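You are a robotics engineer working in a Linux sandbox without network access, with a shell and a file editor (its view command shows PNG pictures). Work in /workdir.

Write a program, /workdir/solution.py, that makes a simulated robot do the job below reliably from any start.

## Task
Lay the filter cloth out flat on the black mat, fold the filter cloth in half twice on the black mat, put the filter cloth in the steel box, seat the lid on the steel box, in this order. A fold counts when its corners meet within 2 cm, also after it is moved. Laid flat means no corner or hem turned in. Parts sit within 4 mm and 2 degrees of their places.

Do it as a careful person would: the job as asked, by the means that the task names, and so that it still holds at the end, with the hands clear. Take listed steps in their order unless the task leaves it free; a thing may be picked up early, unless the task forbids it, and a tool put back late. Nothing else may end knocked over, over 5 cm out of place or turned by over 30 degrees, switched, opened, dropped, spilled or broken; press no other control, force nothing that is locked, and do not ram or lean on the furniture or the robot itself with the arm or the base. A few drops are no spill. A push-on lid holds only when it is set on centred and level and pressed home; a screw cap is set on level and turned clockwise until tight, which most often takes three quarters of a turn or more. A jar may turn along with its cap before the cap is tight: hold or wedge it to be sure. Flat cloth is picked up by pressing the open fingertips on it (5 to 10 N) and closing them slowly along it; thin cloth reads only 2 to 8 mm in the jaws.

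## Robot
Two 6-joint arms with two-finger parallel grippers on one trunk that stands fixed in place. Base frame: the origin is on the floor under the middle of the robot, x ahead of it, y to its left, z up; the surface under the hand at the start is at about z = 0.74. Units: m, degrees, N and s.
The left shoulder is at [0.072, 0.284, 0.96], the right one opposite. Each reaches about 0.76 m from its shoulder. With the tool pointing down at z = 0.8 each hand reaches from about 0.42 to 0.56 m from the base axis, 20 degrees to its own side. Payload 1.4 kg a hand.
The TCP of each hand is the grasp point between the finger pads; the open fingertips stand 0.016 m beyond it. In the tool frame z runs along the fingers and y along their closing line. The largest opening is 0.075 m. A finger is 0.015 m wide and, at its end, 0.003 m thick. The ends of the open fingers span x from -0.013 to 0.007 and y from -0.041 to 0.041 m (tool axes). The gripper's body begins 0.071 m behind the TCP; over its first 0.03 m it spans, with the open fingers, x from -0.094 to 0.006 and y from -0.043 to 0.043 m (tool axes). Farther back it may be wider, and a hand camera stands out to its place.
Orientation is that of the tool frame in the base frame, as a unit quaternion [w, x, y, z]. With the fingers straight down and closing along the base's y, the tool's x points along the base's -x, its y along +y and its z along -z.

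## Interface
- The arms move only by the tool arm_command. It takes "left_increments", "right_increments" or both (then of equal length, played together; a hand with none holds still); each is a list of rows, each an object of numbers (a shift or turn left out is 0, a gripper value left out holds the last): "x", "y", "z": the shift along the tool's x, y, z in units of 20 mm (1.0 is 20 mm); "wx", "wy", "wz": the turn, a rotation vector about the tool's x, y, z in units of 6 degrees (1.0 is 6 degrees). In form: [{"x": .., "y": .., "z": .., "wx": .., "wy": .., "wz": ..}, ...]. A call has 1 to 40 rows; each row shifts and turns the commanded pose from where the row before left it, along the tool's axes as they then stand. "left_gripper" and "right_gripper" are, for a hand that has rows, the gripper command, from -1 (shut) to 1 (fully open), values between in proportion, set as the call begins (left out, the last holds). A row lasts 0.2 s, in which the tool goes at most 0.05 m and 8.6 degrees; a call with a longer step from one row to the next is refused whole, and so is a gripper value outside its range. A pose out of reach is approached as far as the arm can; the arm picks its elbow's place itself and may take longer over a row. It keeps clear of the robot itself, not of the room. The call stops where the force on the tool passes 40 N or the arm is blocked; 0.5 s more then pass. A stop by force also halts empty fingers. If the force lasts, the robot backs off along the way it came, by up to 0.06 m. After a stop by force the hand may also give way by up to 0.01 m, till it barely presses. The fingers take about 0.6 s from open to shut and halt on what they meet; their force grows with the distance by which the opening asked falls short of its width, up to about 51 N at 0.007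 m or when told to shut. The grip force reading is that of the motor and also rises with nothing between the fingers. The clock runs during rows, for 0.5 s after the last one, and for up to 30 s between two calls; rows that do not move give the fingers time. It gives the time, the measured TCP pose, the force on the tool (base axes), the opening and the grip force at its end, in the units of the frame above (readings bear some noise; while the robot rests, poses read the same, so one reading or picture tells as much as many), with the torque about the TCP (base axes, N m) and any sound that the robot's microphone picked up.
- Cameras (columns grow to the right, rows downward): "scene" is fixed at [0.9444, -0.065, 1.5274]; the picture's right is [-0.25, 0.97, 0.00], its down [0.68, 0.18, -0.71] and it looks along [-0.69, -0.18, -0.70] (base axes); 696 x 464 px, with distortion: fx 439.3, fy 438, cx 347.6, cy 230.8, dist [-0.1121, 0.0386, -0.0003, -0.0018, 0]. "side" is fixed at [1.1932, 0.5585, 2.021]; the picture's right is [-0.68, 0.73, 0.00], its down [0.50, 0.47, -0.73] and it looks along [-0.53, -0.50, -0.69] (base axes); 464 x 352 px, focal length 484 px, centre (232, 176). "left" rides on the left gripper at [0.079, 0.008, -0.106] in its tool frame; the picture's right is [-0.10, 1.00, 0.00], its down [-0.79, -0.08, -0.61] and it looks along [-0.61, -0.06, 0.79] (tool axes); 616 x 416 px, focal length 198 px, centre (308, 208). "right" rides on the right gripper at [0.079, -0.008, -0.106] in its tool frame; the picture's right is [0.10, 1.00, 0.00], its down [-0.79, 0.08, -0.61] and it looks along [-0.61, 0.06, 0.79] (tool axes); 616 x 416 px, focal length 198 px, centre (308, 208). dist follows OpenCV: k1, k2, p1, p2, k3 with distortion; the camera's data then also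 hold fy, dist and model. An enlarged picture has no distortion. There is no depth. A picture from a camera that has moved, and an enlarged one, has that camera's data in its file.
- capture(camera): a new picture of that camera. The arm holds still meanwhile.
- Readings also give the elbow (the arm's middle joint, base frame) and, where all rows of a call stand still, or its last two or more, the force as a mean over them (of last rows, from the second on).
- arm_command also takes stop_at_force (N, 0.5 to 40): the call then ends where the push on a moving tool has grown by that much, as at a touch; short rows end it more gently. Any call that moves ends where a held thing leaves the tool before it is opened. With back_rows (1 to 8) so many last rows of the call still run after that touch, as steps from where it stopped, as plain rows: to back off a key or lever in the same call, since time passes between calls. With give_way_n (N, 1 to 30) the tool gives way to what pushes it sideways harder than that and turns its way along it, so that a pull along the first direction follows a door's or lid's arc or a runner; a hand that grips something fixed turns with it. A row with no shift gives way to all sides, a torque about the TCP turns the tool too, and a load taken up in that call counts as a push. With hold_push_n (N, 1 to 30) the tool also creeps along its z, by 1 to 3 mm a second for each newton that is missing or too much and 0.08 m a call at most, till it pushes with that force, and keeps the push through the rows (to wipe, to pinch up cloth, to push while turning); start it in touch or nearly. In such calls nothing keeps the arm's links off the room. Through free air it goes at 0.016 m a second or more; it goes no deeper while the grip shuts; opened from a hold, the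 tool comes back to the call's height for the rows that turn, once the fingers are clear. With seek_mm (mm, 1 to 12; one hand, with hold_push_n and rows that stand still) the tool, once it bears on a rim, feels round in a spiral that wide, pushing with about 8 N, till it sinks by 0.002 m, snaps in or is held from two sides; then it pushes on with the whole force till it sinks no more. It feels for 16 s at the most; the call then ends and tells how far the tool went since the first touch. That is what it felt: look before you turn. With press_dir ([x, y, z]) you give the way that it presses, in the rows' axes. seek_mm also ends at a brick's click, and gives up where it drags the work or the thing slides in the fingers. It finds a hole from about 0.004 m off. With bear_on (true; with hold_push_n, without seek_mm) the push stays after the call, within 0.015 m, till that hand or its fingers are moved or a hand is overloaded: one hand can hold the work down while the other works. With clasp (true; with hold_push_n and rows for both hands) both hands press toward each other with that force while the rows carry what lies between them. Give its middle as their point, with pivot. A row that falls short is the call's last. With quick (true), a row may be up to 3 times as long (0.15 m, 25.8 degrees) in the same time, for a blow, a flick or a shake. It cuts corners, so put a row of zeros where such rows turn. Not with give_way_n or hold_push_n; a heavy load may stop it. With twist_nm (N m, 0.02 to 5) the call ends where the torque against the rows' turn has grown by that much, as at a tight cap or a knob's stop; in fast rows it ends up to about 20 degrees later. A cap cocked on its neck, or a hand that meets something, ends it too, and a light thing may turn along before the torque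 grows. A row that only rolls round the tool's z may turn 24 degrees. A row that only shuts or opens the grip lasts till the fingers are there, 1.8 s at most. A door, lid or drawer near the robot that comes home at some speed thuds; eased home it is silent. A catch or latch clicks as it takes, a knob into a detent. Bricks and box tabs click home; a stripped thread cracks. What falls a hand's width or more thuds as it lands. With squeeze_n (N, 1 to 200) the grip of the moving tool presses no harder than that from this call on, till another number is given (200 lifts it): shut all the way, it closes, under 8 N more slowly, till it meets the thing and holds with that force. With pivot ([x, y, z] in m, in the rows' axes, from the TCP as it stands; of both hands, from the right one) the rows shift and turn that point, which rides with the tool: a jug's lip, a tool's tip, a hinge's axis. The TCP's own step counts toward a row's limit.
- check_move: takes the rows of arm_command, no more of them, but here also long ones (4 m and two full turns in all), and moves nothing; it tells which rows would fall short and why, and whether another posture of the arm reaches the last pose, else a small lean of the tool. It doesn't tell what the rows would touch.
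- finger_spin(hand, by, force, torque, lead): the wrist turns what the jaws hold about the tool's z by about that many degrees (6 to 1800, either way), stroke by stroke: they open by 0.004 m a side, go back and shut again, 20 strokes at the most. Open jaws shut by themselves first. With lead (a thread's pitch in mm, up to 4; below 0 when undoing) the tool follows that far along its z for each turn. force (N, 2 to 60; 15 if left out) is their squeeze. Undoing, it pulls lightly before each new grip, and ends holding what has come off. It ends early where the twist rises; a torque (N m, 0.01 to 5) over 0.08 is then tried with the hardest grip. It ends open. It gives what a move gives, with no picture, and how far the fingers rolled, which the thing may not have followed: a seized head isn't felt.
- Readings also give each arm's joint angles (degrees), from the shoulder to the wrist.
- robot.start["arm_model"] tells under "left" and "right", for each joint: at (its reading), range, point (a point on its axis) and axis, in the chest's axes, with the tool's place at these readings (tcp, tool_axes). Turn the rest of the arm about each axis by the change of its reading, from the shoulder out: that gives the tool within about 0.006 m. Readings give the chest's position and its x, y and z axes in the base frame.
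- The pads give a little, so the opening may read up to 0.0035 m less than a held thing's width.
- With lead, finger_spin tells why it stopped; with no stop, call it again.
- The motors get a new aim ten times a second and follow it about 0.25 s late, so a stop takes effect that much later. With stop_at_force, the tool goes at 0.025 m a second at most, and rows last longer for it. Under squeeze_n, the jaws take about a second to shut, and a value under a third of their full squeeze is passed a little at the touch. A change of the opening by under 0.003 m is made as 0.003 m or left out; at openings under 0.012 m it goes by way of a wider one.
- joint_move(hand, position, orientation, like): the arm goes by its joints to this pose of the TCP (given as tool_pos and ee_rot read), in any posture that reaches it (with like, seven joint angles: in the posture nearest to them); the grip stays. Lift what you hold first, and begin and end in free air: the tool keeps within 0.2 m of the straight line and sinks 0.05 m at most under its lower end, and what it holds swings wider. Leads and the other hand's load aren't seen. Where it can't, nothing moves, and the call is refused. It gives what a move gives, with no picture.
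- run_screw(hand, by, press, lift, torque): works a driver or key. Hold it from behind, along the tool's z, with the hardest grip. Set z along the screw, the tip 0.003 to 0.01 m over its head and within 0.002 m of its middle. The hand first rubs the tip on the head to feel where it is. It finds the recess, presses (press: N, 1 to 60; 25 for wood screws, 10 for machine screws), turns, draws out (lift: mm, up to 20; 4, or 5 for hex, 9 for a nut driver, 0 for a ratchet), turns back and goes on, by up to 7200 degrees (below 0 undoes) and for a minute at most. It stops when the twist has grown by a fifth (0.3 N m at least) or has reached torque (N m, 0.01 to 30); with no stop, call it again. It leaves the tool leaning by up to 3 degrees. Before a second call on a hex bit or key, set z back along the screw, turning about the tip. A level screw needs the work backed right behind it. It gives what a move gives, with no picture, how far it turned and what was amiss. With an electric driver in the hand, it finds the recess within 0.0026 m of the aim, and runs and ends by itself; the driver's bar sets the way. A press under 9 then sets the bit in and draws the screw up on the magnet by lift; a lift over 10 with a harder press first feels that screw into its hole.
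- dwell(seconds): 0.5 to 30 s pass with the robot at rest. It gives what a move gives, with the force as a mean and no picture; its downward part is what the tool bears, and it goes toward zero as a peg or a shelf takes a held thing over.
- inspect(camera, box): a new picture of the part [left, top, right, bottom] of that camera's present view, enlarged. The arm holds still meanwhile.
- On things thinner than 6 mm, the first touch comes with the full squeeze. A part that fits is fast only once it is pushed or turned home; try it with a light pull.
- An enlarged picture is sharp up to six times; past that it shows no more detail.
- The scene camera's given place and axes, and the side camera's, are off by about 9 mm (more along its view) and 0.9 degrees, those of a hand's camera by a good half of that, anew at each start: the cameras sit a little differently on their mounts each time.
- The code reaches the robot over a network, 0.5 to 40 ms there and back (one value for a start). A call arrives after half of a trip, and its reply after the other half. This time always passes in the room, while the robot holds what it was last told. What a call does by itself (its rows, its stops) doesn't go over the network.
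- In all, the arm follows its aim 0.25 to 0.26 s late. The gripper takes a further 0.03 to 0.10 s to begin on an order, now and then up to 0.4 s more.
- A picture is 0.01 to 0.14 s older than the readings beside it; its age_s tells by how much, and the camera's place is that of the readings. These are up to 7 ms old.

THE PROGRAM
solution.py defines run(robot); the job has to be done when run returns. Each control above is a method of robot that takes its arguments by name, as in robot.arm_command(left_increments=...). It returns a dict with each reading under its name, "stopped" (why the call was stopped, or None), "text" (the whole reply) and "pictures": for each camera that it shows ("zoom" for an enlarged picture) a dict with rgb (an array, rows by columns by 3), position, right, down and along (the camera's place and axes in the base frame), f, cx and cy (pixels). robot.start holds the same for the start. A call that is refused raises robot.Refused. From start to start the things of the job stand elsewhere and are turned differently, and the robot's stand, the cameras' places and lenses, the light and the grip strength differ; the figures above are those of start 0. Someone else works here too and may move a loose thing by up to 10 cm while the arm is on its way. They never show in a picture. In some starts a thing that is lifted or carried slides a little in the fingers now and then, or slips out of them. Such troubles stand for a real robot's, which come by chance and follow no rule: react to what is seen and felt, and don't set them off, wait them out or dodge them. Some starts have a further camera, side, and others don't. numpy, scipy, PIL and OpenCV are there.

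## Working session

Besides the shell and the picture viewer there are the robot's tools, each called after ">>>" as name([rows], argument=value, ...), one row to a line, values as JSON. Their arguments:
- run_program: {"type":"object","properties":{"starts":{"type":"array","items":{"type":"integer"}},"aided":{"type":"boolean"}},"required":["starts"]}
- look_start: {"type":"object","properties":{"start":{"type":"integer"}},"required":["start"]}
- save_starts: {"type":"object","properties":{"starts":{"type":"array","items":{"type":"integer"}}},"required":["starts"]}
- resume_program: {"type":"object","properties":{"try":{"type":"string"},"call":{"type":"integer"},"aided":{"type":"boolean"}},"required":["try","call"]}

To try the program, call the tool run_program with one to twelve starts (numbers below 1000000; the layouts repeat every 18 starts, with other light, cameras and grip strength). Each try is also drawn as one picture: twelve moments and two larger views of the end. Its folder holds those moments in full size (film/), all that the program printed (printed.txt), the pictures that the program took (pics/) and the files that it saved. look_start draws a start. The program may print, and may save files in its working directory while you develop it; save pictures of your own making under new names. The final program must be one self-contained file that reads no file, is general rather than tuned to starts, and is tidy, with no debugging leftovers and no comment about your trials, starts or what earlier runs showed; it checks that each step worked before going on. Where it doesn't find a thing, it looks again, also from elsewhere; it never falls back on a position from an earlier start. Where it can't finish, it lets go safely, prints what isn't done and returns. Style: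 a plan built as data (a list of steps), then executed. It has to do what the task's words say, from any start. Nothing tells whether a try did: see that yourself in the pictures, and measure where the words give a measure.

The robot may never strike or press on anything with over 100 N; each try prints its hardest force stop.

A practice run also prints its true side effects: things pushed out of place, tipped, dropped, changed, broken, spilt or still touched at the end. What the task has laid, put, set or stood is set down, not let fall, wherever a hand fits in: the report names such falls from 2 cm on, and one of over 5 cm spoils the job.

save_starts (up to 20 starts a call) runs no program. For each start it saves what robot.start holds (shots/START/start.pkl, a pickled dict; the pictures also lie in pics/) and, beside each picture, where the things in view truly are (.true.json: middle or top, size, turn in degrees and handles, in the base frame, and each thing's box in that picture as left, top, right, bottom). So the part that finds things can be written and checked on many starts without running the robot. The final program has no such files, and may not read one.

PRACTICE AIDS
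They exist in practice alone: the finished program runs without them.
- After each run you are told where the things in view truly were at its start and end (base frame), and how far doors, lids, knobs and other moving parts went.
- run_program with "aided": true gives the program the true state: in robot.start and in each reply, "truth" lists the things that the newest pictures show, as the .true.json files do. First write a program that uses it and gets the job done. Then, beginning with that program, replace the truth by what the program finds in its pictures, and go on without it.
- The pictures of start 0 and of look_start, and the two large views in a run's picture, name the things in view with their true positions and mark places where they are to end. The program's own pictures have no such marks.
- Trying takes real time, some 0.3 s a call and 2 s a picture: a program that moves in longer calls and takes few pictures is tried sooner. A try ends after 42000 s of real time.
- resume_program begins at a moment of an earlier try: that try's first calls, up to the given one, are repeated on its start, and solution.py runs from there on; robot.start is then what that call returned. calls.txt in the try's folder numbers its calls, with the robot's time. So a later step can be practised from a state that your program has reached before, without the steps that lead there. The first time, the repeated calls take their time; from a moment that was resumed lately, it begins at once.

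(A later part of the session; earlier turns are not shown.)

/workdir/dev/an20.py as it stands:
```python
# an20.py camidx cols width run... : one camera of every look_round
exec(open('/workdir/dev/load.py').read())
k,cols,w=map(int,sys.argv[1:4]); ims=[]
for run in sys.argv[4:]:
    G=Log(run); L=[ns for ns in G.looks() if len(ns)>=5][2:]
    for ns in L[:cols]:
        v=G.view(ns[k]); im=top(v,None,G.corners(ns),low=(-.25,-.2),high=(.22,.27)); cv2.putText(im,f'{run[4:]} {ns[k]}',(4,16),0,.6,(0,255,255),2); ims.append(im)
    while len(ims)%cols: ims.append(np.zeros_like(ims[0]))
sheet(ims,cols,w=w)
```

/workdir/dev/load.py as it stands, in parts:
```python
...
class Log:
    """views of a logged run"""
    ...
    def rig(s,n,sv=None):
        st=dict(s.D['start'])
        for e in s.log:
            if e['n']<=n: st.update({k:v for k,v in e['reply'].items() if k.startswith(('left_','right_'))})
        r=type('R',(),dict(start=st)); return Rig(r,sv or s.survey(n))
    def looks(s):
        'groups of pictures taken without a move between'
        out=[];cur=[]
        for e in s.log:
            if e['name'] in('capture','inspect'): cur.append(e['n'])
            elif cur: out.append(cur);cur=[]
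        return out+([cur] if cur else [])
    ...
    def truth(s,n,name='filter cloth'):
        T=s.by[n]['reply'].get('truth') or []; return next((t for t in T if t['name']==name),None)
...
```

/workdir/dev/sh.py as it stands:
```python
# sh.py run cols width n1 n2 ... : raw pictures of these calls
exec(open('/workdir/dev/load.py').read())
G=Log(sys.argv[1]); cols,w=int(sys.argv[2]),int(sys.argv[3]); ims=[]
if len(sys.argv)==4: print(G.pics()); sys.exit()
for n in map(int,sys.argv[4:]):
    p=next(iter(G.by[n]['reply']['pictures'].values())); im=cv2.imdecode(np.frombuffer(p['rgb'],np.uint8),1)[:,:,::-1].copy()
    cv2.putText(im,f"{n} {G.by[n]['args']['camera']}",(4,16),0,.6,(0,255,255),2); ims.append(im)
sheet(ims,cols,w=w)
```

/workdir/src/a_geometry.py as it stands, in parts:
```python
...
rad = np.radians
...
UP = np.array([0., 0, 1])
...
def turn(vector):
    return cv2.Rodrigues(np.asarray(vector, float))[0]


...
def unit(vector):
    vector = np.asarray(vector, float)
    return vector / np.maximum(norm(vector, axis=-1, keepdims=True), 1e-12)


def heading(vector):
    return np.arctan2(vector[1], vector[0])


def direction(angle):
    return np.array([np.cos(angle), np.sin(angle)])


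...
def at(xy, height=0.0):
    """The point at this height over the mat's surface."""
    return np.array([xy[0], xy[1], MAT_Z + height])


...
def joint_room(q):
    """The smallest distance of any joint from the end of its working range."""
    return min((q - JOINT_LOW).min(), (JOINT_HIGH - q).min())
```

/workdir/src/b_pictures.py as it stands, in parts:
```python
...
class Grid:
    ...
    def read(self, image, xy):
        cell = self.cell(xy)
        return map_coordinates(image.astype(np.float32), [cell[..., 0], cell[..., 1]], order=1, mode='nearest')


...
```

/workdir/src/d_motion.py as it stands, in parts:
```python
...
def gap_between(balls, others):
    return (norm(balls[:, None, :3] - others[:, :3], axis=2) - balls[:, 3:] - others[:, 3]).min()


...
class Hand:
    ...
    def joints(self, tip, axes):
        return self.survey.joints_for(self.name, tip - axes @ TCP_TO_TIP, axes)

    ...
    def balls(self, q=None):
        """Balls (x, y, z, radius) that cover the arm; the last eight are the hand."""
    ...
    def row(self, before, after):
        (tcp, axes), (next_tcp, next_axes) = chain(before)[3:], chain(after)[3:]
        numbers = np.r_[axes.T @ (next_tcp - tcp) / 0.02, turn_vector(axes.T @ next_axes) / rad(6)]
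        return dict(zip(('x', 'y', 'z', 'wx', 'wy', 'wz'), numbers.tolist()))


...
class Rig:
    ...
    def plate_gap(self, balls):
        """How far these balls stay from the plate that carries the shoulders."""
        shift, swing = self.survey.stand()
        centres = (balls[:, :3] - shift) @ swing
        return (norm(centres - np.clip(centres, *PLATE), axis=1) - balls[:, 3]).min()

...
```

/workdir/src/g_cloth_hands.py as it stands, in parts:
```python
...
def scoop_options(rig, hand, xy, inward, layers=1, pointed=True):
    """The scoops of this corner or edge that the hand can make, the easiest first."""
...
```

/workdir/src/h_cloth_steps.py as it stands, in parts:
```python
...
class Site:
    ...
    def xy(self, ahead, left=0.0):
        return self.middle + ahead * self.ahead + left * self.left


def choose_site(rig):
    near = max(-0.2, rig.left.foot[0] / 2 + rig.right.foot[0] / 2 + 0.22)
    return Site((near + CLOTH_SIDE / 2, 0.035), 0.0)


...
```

View /workdir/dev/t.png

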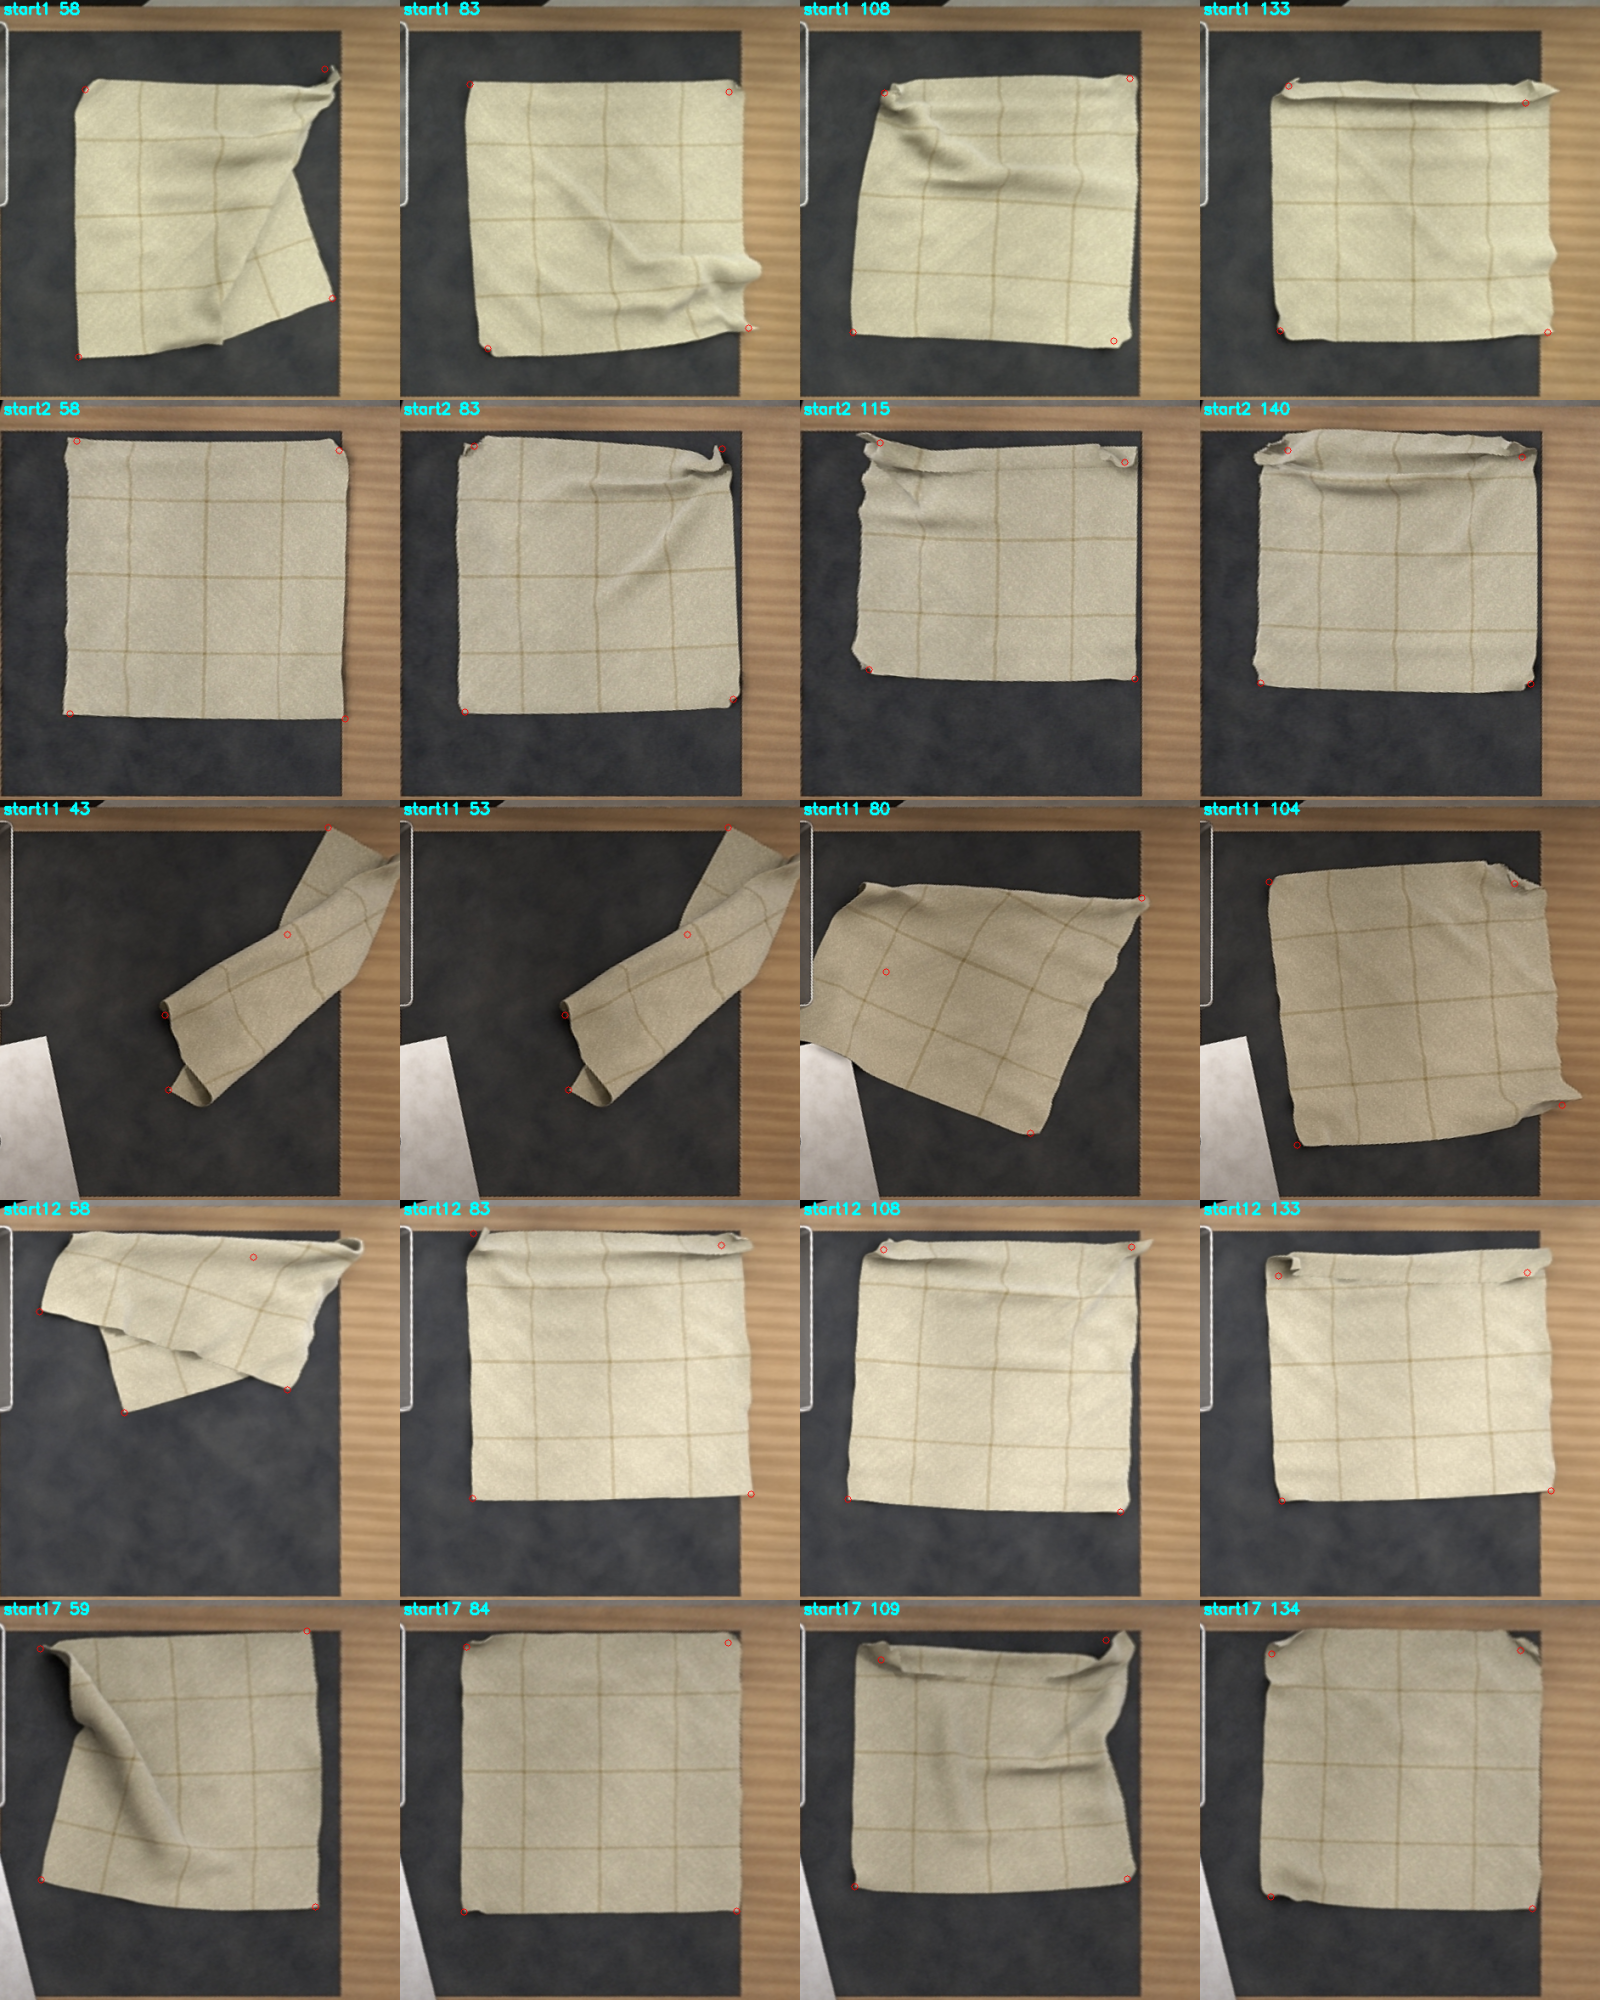

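```bash
cd /workdir; grep -E "taut|laid|==|press" runs/008_start12/notes.txt | cut -c1-230 | sed -n 4,20p; python3 dev/sh.py 008_start12 4 480 74 75 77 78 99 100 102 103 124 125 127 128; python3 - <<'E'
exec(open('/workdir/dev/load.py').read())
G=Log('008_start17'); print(G.truth(84)); print(G.truth(84,'lid'), G.truth(84,'steel box'))
E
```

```text
[43 49s] press left [-198.  256.] in -39 face 51 tilt 0 z-2.6 along -8 lean 0.1 F12 | press right [-87. -48.] in 45 face 135 tilt 0 z-1.0 along -6 lean 0.5 F12 |
[48 60s] taut 0.320 facings [49, 90, 45] [136, 90, 135]
[51 65s] laid [-187, 189, 751] [-183, -118, 750]
[62 72s] == area 0.0480 [([-209, -112], 7), ([-122, -153], 1), ([-1, -55], 1), ([-30, 137], 0), ([-195, 190], 6)] open 0.480 top 0.775 [[-120, -155, 6], [-1, -55, 1], [-184, 97, 1], [-28, 137, 1]]
[68 79s] press left [-27. 138.] in -154 face -64 tilt 0 z-2.9 along -1 lean 1.4 F11 | press right [-118. -155.] in 122 face 32 tilt 0 z-2.2 along -2 lean 1.3 F13 |
[73 90s] taut 0.295 facings [-65, -90, -135] [32, 90, 135]
[76 94s] laid [-189, 173, 746] [-186, -106, 749]
[87 102s] == area 0.0997 [([-208, -107], 9), ([101, -116], 1), ([95, 212], 0), ([-187, 199], 12)] open 0.950 top 0.762 [[-212, -115, 20], [100, -116, 1], [95, 212, 0], [-198, 177, 17]]
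[93 110s] press left [110. 206.] in -130 face -40 tilt 12 z-2.6 along 4 lean 2.6 F11 | press right [ 101. -116.] in 135 face 45 tilt 14 z0.3 along -1 lean 1.0 F10 |
[98 121s] taut 0.289 facings [-41, -90, -135] [45, 90, 135]
[101 126s] laid [-188, 172, 749] [-183, -102, 747]
[112 133s] == area 0.0996 [([-183, -127], 9), ([100, -144], 0), ([115, 174], 2), ([-193, 187], 3)] open 0.940 top 0.764 [[101, -145, 2], [-193, -103, 19], [-196, 189, 22], [116, 176, 1]]
[118 141s] press left [118. 175.] in -143 face -53 tilt 16 z-1.8 along 2 lean 1.6 F10 | press right [ 100. -144.] in 132 face 42 tilt 12 z-0.8 along -0 lean 1.2 F12 |
[123 152s] taut 0.295 facings [-53, -90, -135] [42, 90, 135]
[126 157s] laid [-186, 173, 750] [-182, -103, 749]
[137 164s] == area 0.0920 [([-178, -124], 1), ([99, -107], 3), ([89, 214], 1), ([-191, 196], 2)] open 0.880 top 0.769 [[-162, -109, 21], [103, -105, 1], [91, 212, -1], [-166, 184, 6]]
{'name': 'filter cloth', 'centre': [0.433, 0.064, 0.743], 'corners': [[0.284, -0.093, 0.755], [0.596, -0.096, 0.745], [0.595, 0.225, 0.743], [0.281, 0.226, 0.743]], 'top_z': 0.756, 'own_corners': [[0.595, 0.225, 0.743], [0.596, -0.096, 0.745], [0.284, -0.093, 0.755], [0.279, 0.215, 0.751]], 'lies_open': 1.0}
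None {'name': 'steel box', 'centre': [0.38, -0.287, 0.765], 'size': [0.206, 0.206, 0.05], 'yaw': -90.0, 'tilt': 0, 'foot_top_z': [0.74, 0.79]}
```

View /workdir/dev/t.png

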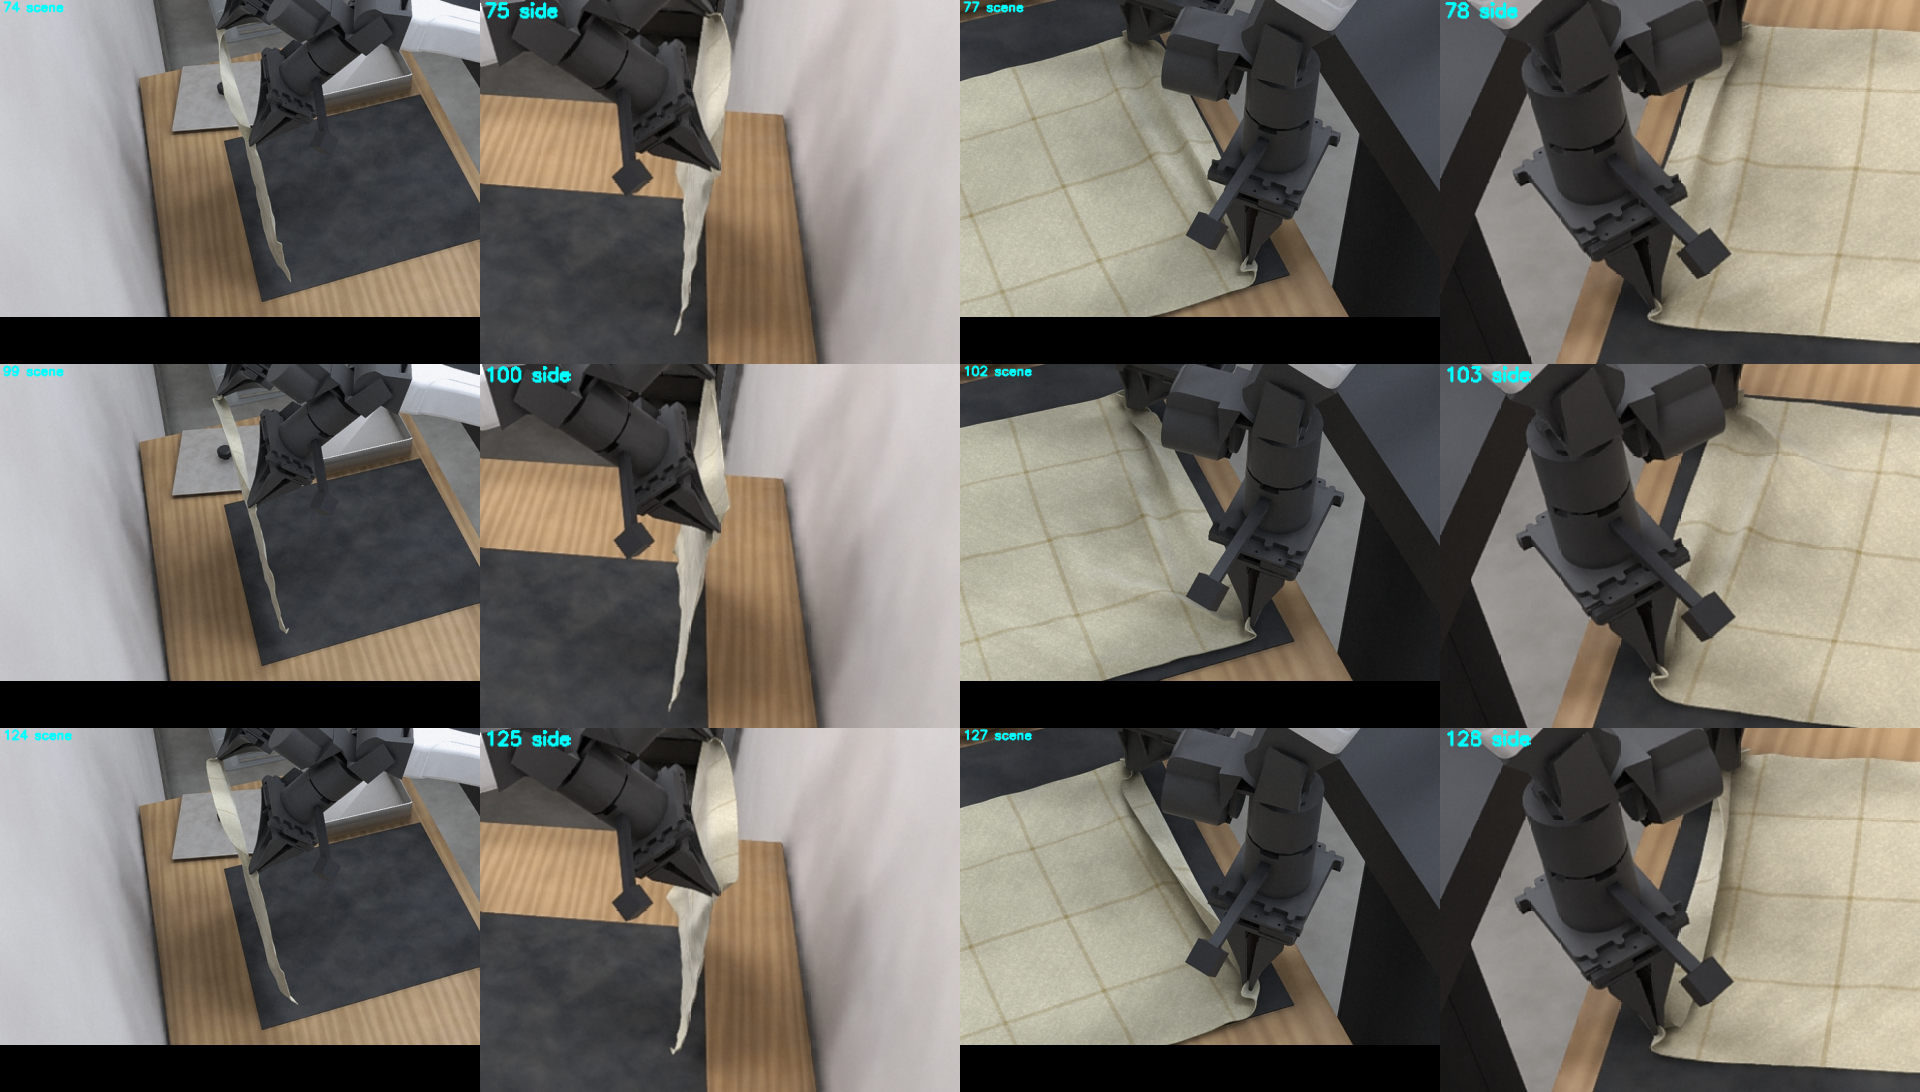

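```bash
cd /workdir; python3 dev/sh.py 008_start3 4 480 93 94 98 99; for s in 8 9 13 16; do echo "=== $s"; grep -vE "^ |quad|widths \[[12]" runs/008_start$s/notes.txt | cut -c1-200 | sed -e 's/== area.*open/== open/' | head -24; done
```

```text
=== 8
[19 14s] == open 0.280 top 0.791 [[-7, 365, 0], [
[24 22s] press left [ -1. 172.] in 137 face 47 tilt 0 z-1.3 along -0 lean 1.5 F12 |
[37 42s] == open 0.370 top 0.770 [[47, -131, 1], [-67, -22, 9], [-200, 248, 18], [-36, -16, 5]]
[37 42s] hem cost 8.239
[47 50s] == open 0.370 top 0.770 [[47, -131, 1], [-67, -22, 9], [-200, 248, 18], [-36, -16, 5]]
[47 50s] hem cost 8.229
[57 57s] == open 0.370 top 0.770 [[47, -131, 1], [-67, -22, 9], [-200, 248, 18], [-36, -16, 5]]
[57 57s] hem cost 8.229
[67 65s] == open 0.370 top 0.770 [[47, -131, 1], [-67, -22, 9], [-200, 248, 18], [-36, -16, 5]]
[67 65s] hem cost 8.234
[77 72s] == open 0.370 top 0.770 [[47, -131, 1], [-67, -22, 9], [-200, 248, 18], [-36, -16, 5]]
[77 72s] Traceback (most recent call last):
<run_path>.Failed: the cloth does not lie flat

=== 9
[19 13s] == open 0.330 top 0.793 [[-86, 344, 0], [-31, 224, 40], [13, 128, 1], [-150, 159, 1]]
[24 22s] press left [ 13. 128.] in 155 face -115 tilt 0 z-2.3 along 1 lean 1.5 F14 |
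[37 41s] == open 0.430 top 0.769 [[3, -138, 3], [-96, 43, 1], [-185, 263, 11], [-75, -5, 22]]
[37 41s] hem cost 5.003
[43 49s] press left [58. 20.] in -160 face -70 tilt 24 z0.6 along 6 lean 2.5 F12 | press right [   3. -137.] in 114 face 24 tilt 6 z1.4 along 1 lean 1.8 F11 |
[46 54s] !! left hand out of reach, approached as far as the arm can: row 3 (row 3: the arm would meet the other arm; short by 0.024 m and 4.0
[47 55s] !! left hand out of reach, approached as far as the arm can: row 1 (row 1: the arm would meet the other arm; short by 0.022 m and 3.0
[47 55s] taut 0.131 facings [-72, -90, -135] [27, 90, 135]
[50 56s] !! left hand out of reach, approached as far as the arm can: row 1 (row 1: the arm would meet the other arm; short by 0.026 m and 4.0
[51 56s] !! left hand out of reach, approached as far as the arm can: row 1 (row 1: the arm would meet the other arm; short by 0.016 m and 4.0
[52 58s] !! stops so far: 1
[53 59s] !! stops so far: 1
[54 63s] !! stops so far: 1
[60 63s] == open 0.450 top 0.778 [[38, -137, 8], [-96, 43, 1], [-158, 252, 1], [-13, -23, 1]]
[60 63s] hem cost 6.652
[61 68s] !! stops so far: 1
[64 70s] !! stops so far: 1
[65 72s] !! stops so far: 1
[66 73s] !! stops so far: 1
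[66 73s] press left [55. 30.] in -170 face -80 tilt 26 z5.6 along 33 lean 10.4 F6 | press right [  40. -134.] in 135 face 45 tilt 14 z17.2 along 6 lean 1.9 F2 |
[67 76s] !! stops so far: 1
[68 78s] !! stops so far: 1
[69 79s] !! stops so far: 1
[71 81s] !! stops so far: 1
=== 13
[19 14s] == open 0.250 top 0.793 [[-16, 360, 1], [22, 217, -1], [-
[24 21s] press left [-69. 356.] in -66 face 24 tilt 0 z0.4 along -4 lean 0.9 F12 |
[37 41s] == open 0.310 top 0.784 [[-77, 142, 1], [-49, -50, 9], [-75, -26, 2], [-1
[37 41s] hem cost 6.215
[43 49s] press left [-213.  260.] in -47 face 43 tilt 0 z-0.7 along -7 lean -0.1 F15 | press right [-82. -16.] in 43 face 133 tilt 0 z-1.2 along -1 lean 1.5 F11 |
[49 62s] taut 0.336 facings [43, 90, 45] [136, 90, 135]
[52 66s] laid [-188, 196, 751] [-187, -127, 749]
[63 74s] == open 0.490 top 0.769 [[-14, 79, 2], [-153, -167, 1], [32, 2, 1], [-159, 196, 4]]
[63 74s] hem cost 4.700
[69 82s] press left [-147.  209.] in -143 face -53 tilt 0 z0.5 along 3 lean 1.8 F15 | press right [30.  8.] in 168 face 78 tilt 10 z-4.0 along 4 lean 1.7 F9 |
[71 86s]   widths [30, 18]
[75 94s] taut 0.300 facings [-52, -90, -135] [80, 90, 135]
[78 98s] laid [-184, 174, 751] [-188, -109, 750]
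[89 106s] == open 0.640 top 0.769 [[-80, 114, 1], [78, -24, 1], [-219, -127, 0], [-188, 158, 17]]
[89 106s] hem cost 3.274
[99 115s] == open 0.640 top 0.769 [[-80, 114, 1], [78, -24, 1], [-219, -127, 0], [-188, 158, 17]]
[99 115s] hem cost 4.184
[105 123s] press left [-22. 174.] in -112 face -22 tilt 0 z-0.3 along -1 lean 2.1 F12 | press right [ 78. -24.] in 153 face 63 tilt 18 z-2.8 along 5 lean 1.8 F13 |
[109 133s] taut 0.180 facings [-22, -90, -135] [64, 90, 135]
[112 135s] !! left hand out of reach, approached as far as the arm can: row 9 (row 9: the arm would meet the other arm; short by 0.011 m and 3.0
[112 135s] laid [45, 118, 960] [45, -49, 960]
[115 137s] Traceback (most recent call last):
Refused: row 1 steps farther than a row can; nothing moved

=== 16
[19 14s] == open 0.290 top 0.793 [[-62, 427, 1], [-19, 271, 19
[24 22s] press left [-129.  400.] in -60 face 30 tilt 0 z0.1 along -4 lean 0.8 F12 |
[29 44s] !! left hand out of reach, approached as far as the arm can: row 1 (row 1: the arm can't take that pose from this posture; short by 0
[37 48s] == open 0.280 top 0.786 [[-100, 164, 6], [-30, 29, 1], [-65, -1, 1], [-16
[37 48s] hem cost 7.994
[43 57s] press left [-214.  256.] in -58 face 32 tilt 0 z0.2 along -10 lean -2.7 F15 | press right [  0. 105.] in -178 face 92 tilt 26 z-2.9 along 2 lean 2.1 F12 |
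[46 67s] !! left hand out of reach, approached as far as the arm can: row 25 (row 25: the arm is stretched; short by 0.013 m and 3.0 degrees)
[47 68s] !! left hand out of reach, approached as far as the arm can: row 1 (row 1: the arm is stretched; short by 0.018 m and 6.0 degrees)
[47 68s] taut 0.217 facings [33, -90, -135] [89, 90, 135]
[50 69s] !! left hand out of reach, approached as far as the arm can: row 1 (row 1: the arm is stretched; short by 0.015 m and 4.0 degrees)
[50 69s] laid [157, 149, 1063] [147, -59, 1056]
[53 71s] Traceback (most recent call last):
Refused: row 1 steps farther than a row can; nothing moved
```

View /workdir/dev/t.png

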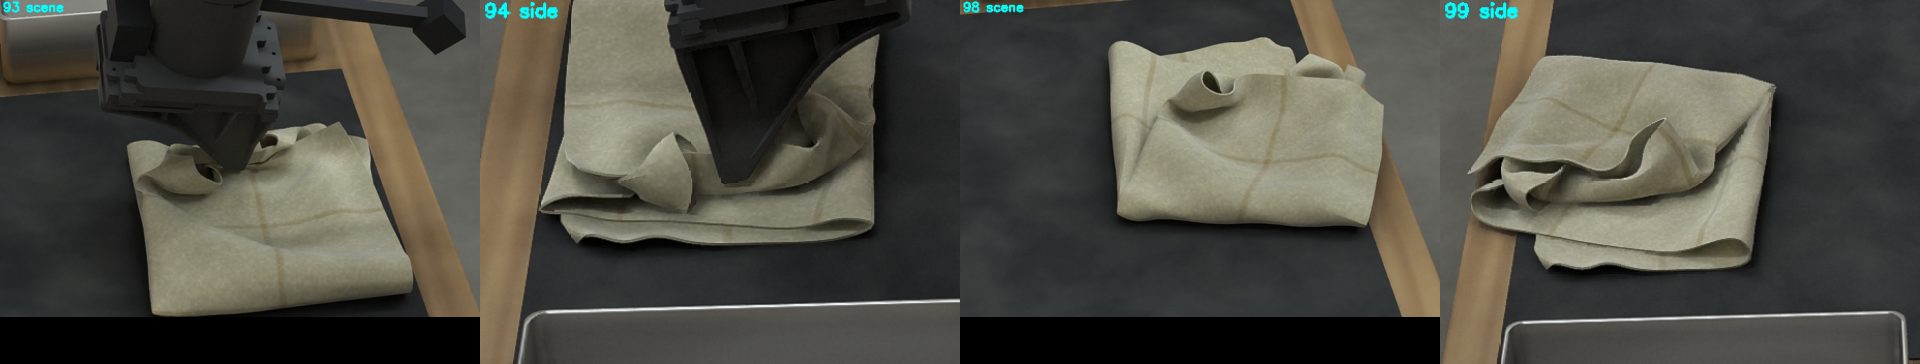

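```bash
cd /workdir; python3 - <<'E'
exec(open('/workdir/dev/load.py').read())
for run,ns in (('008_start13',(112,113)),('008_start16',(46,50)),('008_start9',(46,50,52)),('008_start6',(83,95))):
    G=Log(run)
    for n in ns:
        e=G.by[n]; t=[l for l in e['reply']['text'].split('\n') if not l.startswith(('left_','right_','chest','truth','time'))]
        print(run,n,len(e['args'].get('left_increments',[])),e['reply']['stopped'],t)
        r=G.rig(n); print('   gap',gap_between(r.left.balls(),r.right.balls()).round(3),np.degrees(r.left.q).round(),np.degrees(r.right.q).round())
E
sed -n 80,92p runs/008_start17/calls.txt | cut -c1-120
```

```text
008_start13 112 21 None ['left hand out of reach, approached as far as the arm can: row 9 (row 9: the arm would meet the other arm; short by 0.011 m and 3.0 degrees)', 'right hand out of reach, approached as far as the arm can: row 9 (row 9: the arm would meet the other arm; short by 0.01 m and 2.0 degrees)', "left joints allow a turn about the tool's z of: [0.0, -30.0]", "right joints allow a turn about the tool's z of: [0.0, -40.0]"]
   gap -0.021 [-28.  44.  46.  74.   1. -72.] [31. 45. 44. 72.  2. 72.]
008_start13 113 0 None ['4.43 times; it has an f, cx and cy of its own']
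   gap -0.021 [-28.  44.  46.  74.   1. -72.] [31. 45. 44. 72.  2. 72.]
008_start16 46 27 None ['left hand out of reach, approached as far as the arm can: row 25 (row 25: the arm is stretched; short by 0.013 m and 3.0 degrees)', "left joints allow a turn about the tool's z of: [50.0, 0.0]", "right joints allow a turn about the tool's z of: [30.0, -40.0]"]
   gap 0.053 [-24.  61.  12.  52.   4. -62.] [19. 43. 44. 36. -2. 72.]
008_start16 50 22 None ['left hand out of reach, approached as far as the arm can: row 1 (row 1: the arm is stretched; short by 0.015 m and 4.0 degrees)', "left joints allow a turn about the tool's z of: [0.0, 0.0]", "right joints allow a turn about the tool's z of: [40.0, -40.0]"]
   gap 0.043 [-24.  62.  11.  52.   4. -62.] [20. 43. 44. 40. -2. 71.]
008_start9 46 18 None ['left hand out of reach, approached as far as the arm can: row 3 (row 3: the arm would meet the other arm; short by 0.024 m and 4.0 degrees)', "left joints allow a turn about the tool's z of: [60.0, -30.0]", "right joints allow a turn about the tool's z of: [140.0, 0.0]"]
   gap -0.013 [-27.  63.  38.  58. -10. -50.] [24. 59. 43. 61.  1. 14.]
008_start9 50 36 stopped in row 1 (left hand): the arm was blocked (hand on the other arm); the commanded pose is now the measured one ['left hand out of reach, approached as far as the arm can: row 1 (row 1: the arm would meet the other arm; short by 0.026 m and 4.0 degrees)', 'right hand out of reach, approached as far as the arm can: row 1 (row 1: the arm would meet the other arm; short by 0.024 m and 6.0 degrees)', "left joints allow a turn about the tool's z of: [60.0, -30.0]", "right joints allow a turn about the tool's z of: [130.0, 0.0]", 'stops so far: 1', 'stopped in row 1 (left hand): the arm was blocked (hand on the other arm); the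 commanded pose is now the measured one']
   gap -0.015 [-28.  63.  40.  57. -10. -50.] [25. 59. 44. 60.  1. 15.]
008_start9 52 2 None ["left joints allow a turn about the tool's z of: [60.0, 0.0]", "right joints allow a turn about the tool's z of: [140.0, 0.0]", 'stops so far: 1']
   gap -0.011 [-28.  63.  40.  57.  -8. -50.] [24. 60. 43. 60.  0. 16.]
008_start6 83 21 None ['left hand out of reach, approached as far as the arm can: row 20 (row 20: the arm would meet the other arm; short by 0.02 m and 0.0 degrees)', "left joints allow a turn about the tool's z of: [10.0, -230.0]", "right joints allow a turn about the tool's z of: [10.0, -30.0]"]
   gap 0.014 [-35.  18. 136.  21.  -0. -99.] [ 54.  33. 113.  31.   2.  82.]
008_start6 95 17 None ['right hand out of reach, approached as far as the arm can: row 15 (row 15: the arm would meet the other arm; short by 0.008 m and 0.0 degrees)', "left joints allow a turn about the tool's z of: [0.0, -100.0]", "right joints allow a turn about the tool's z of: [0.0, -40.0]"]
   gap -0.001 [-54.  45.  65.  62.   0.  20.] [22. 54. 53. 46. 15. 31.]
80 99.5 s arm_command
81 101.3 s arm_command
82 105.4 s arm_command
83 105.4 s inspect
84 105.5 s inspect
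85 105.5 s capture
86 105.6 s inspect
87 105.6 s capture
88 105.7 s inspect
89 109.7 s arm_command
90 109.7 s capture
91 109.9 s capture
92 111.5 s arm_command
```

```bash
cd /workdir; cat > dev/k1.py <<'E'
exec(open('/workdir/dev/load.py').read())
def flipped(A0,h,inward,al,be):
    h3=np.r_[h,0]; f=unit(inward-(inward@h)*h); 
    return turn(np.cross(UP,np.r_[f,0])*al)@turn(np.cross(UP,np.r_[inward,0])*(be-np.pi/2))@A0
for run in ('008_start1','008_start17','008_start3'):
    rig=Log(run).rig(60); site=choose_site(rig); print(run,rig.left.foot,site.middle)
    hand=rig.left; far=site.xy(.165,.16); inward=direction(rad(-135))
    s=scoop_options(rig,hand,far,inward)[0]; print('tilt',np.degrees(s.tilt),np.degrees(s.facing),np.degrees(heading(s.inward)))
    for share,rise,al in((.1,.05,45),(.3,.11,75),(.5,.13,100),(.7,.11,130),(.9,.05,160),(1,.01,180)):
        tip=at(s.middle+share*np.array([-.29,0]),rise); row=[]
        for be in (90,60,30,0,-20,-40,-60,-90):
            A=flipped(s.axes,np.array([0,-1.]),s.inward,rad(al),rad(be)); q=hand.joints(tip,A); B=hand.balls(q)
            row.append(f'{be}:{np.degrees(joint_room(q)):.0f}/{(B[-10:,2]-B[-10:,3]).min()*1e3-742:.0f}/{rig.plate_gap(B[-10:])*1e3:.0f}')
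        print(share,al,*row)
E
python3 dev/k1.py
```

```text
008_start1 [-0.368  0.373  0.959] [0.004 0.035]
tilt 18.0 -44.99999999999999 -135.0
0.1 45 90:47/38/228 60:55/48/294 30:29/44/338 0:-80/218/208 -20:-158/314/163 -40:-205/322/169 -60:-233/320/162 -90:-248/330/172
0.3 75 90:-11/32/124 60:27/62/174 30:33/76/259 0:15/72/326 -20:-72/171/260 -40:-129/279/191 -60:-169/331/182 -90:-203/343/199
0.5 100 90:-62/9/50 60:-31/45/82 30:18/76/153 0:20/92/242 -20:5/93/277 -40:-57/122/261 -60:-102/226/199 -90:-149/311/201
0.7 130 90:-90/-60/62 60:-84/-3/12 30:-52/39/56 0:15/77/125 -20:11/95/167 -40:-4/104/205 -60:-11/103/230 -90:-74/161/183
0.9 160 90:-90/-172/145 60:-95/-124/101 30:-92/-41/12 0:-54/25/22 -20:0/45/52 -40:5/48/80 -60:1/50/110 -90:1/50/155
1 180 90:-125/-155/161 60:-92/-193/159 30:-94/-122/92 0:-81/-32/-3 -20:-53/2/-2 -40:-4/7/17 -60:9/10/42 -90:12/11/84
008_start17 [-0.415  0.269  0.96 ] [-0.047  0.035]
tilt 12.000000000000002 -44.99999999999999 -135.0
0.1 45 90:43/47/237 60:51/49/292 30:13/48/341 0:-97/252/191 -20:-156/318/163 -40:-197/315/162 -60:-222/312/154 -90:-234/328/173
0.3 75 90:-12/43/125 60:24/76/178 30:29/92/264 0:-10/87/326 -20:-76/189/252 -40:-122/276/203 -60:-156/321/186 -90:-185/335/200
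0.5 100 90:-73/14/46 60:-29/55/77 30:20/90/153 0:7/108/239 -20:-9/110/275 -40:-55/122/270 -60:-91/206/207 -90:-130/275/214
0.7 130 90:-102/-49/41 60:-98/-0/-3 30:-48/47/43 0:0/90/117 -20:-15/108/161 -40:-19/109/198 -60:-19/109/227 -90:-56/105/227
0.9 160 90:-105/-168/135 60:-110/-119/92 30:-111/-36/6 0:-9/31/5 -20:-24/46/36 -40:-22/49/71 -60:-17/51/100 -90:-9/51/144
1 180 90:-105/-212/167 60:-108/-194/154 30:-122/-123/105 0:-70/-32/-2 -20:-34/2/-16 -40:-25/7/0 -60:-14/10/32 -90:-2/12/73
008_start3 [-0.469  0.368  0.959] [-0.048  0.035]
tilt 29.999999999999996 -44.999999999999986 -135.0
0.1 45 90:33/10/262 60:44/20/326 30:17/14/378 0:-98/248/173 -20:-190/323/174 -40:-231/320/162 -60:-254/313/155 -90:-266/328/170
0.3 75 90:-21/13/169 60:12/34/216 30:19/44/296 0:-12/42/368 -20:-110/239/211 -40:-164/318/173 -60:-199/346/191 -90:-229/339/182
0.5 100 90:-61/1/104 60:-37/27/134 30:13/49/203 0:4/61/289 -20:-33/62/326 -40:-94/198/242 -60:-136/285/194 -90:-180/345/191
0.7 130 90:-82/-76/121 60:-78/-10/77 30:-49/25/115 0:5/52/184 -20:-9/65/223 -40:-20/72/262 -60:-51/92/265 -90:-107/235/178
0.9 160 90:-76/-175/196 60:-91/-128/144 30:-86/-48/69 0:-20/14/98 -20:-6/35/117 -40:-14/47/144 -60:-14/49/176 -90:-8/49/222
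1 180 90:-135/-81/194 60:-88/-187/198 30:-94/-119/120 0:-56/-32/72 -20:-6/2/76 -40:-11/6/84 -60:-8/9/107 -90:0/11/151
```

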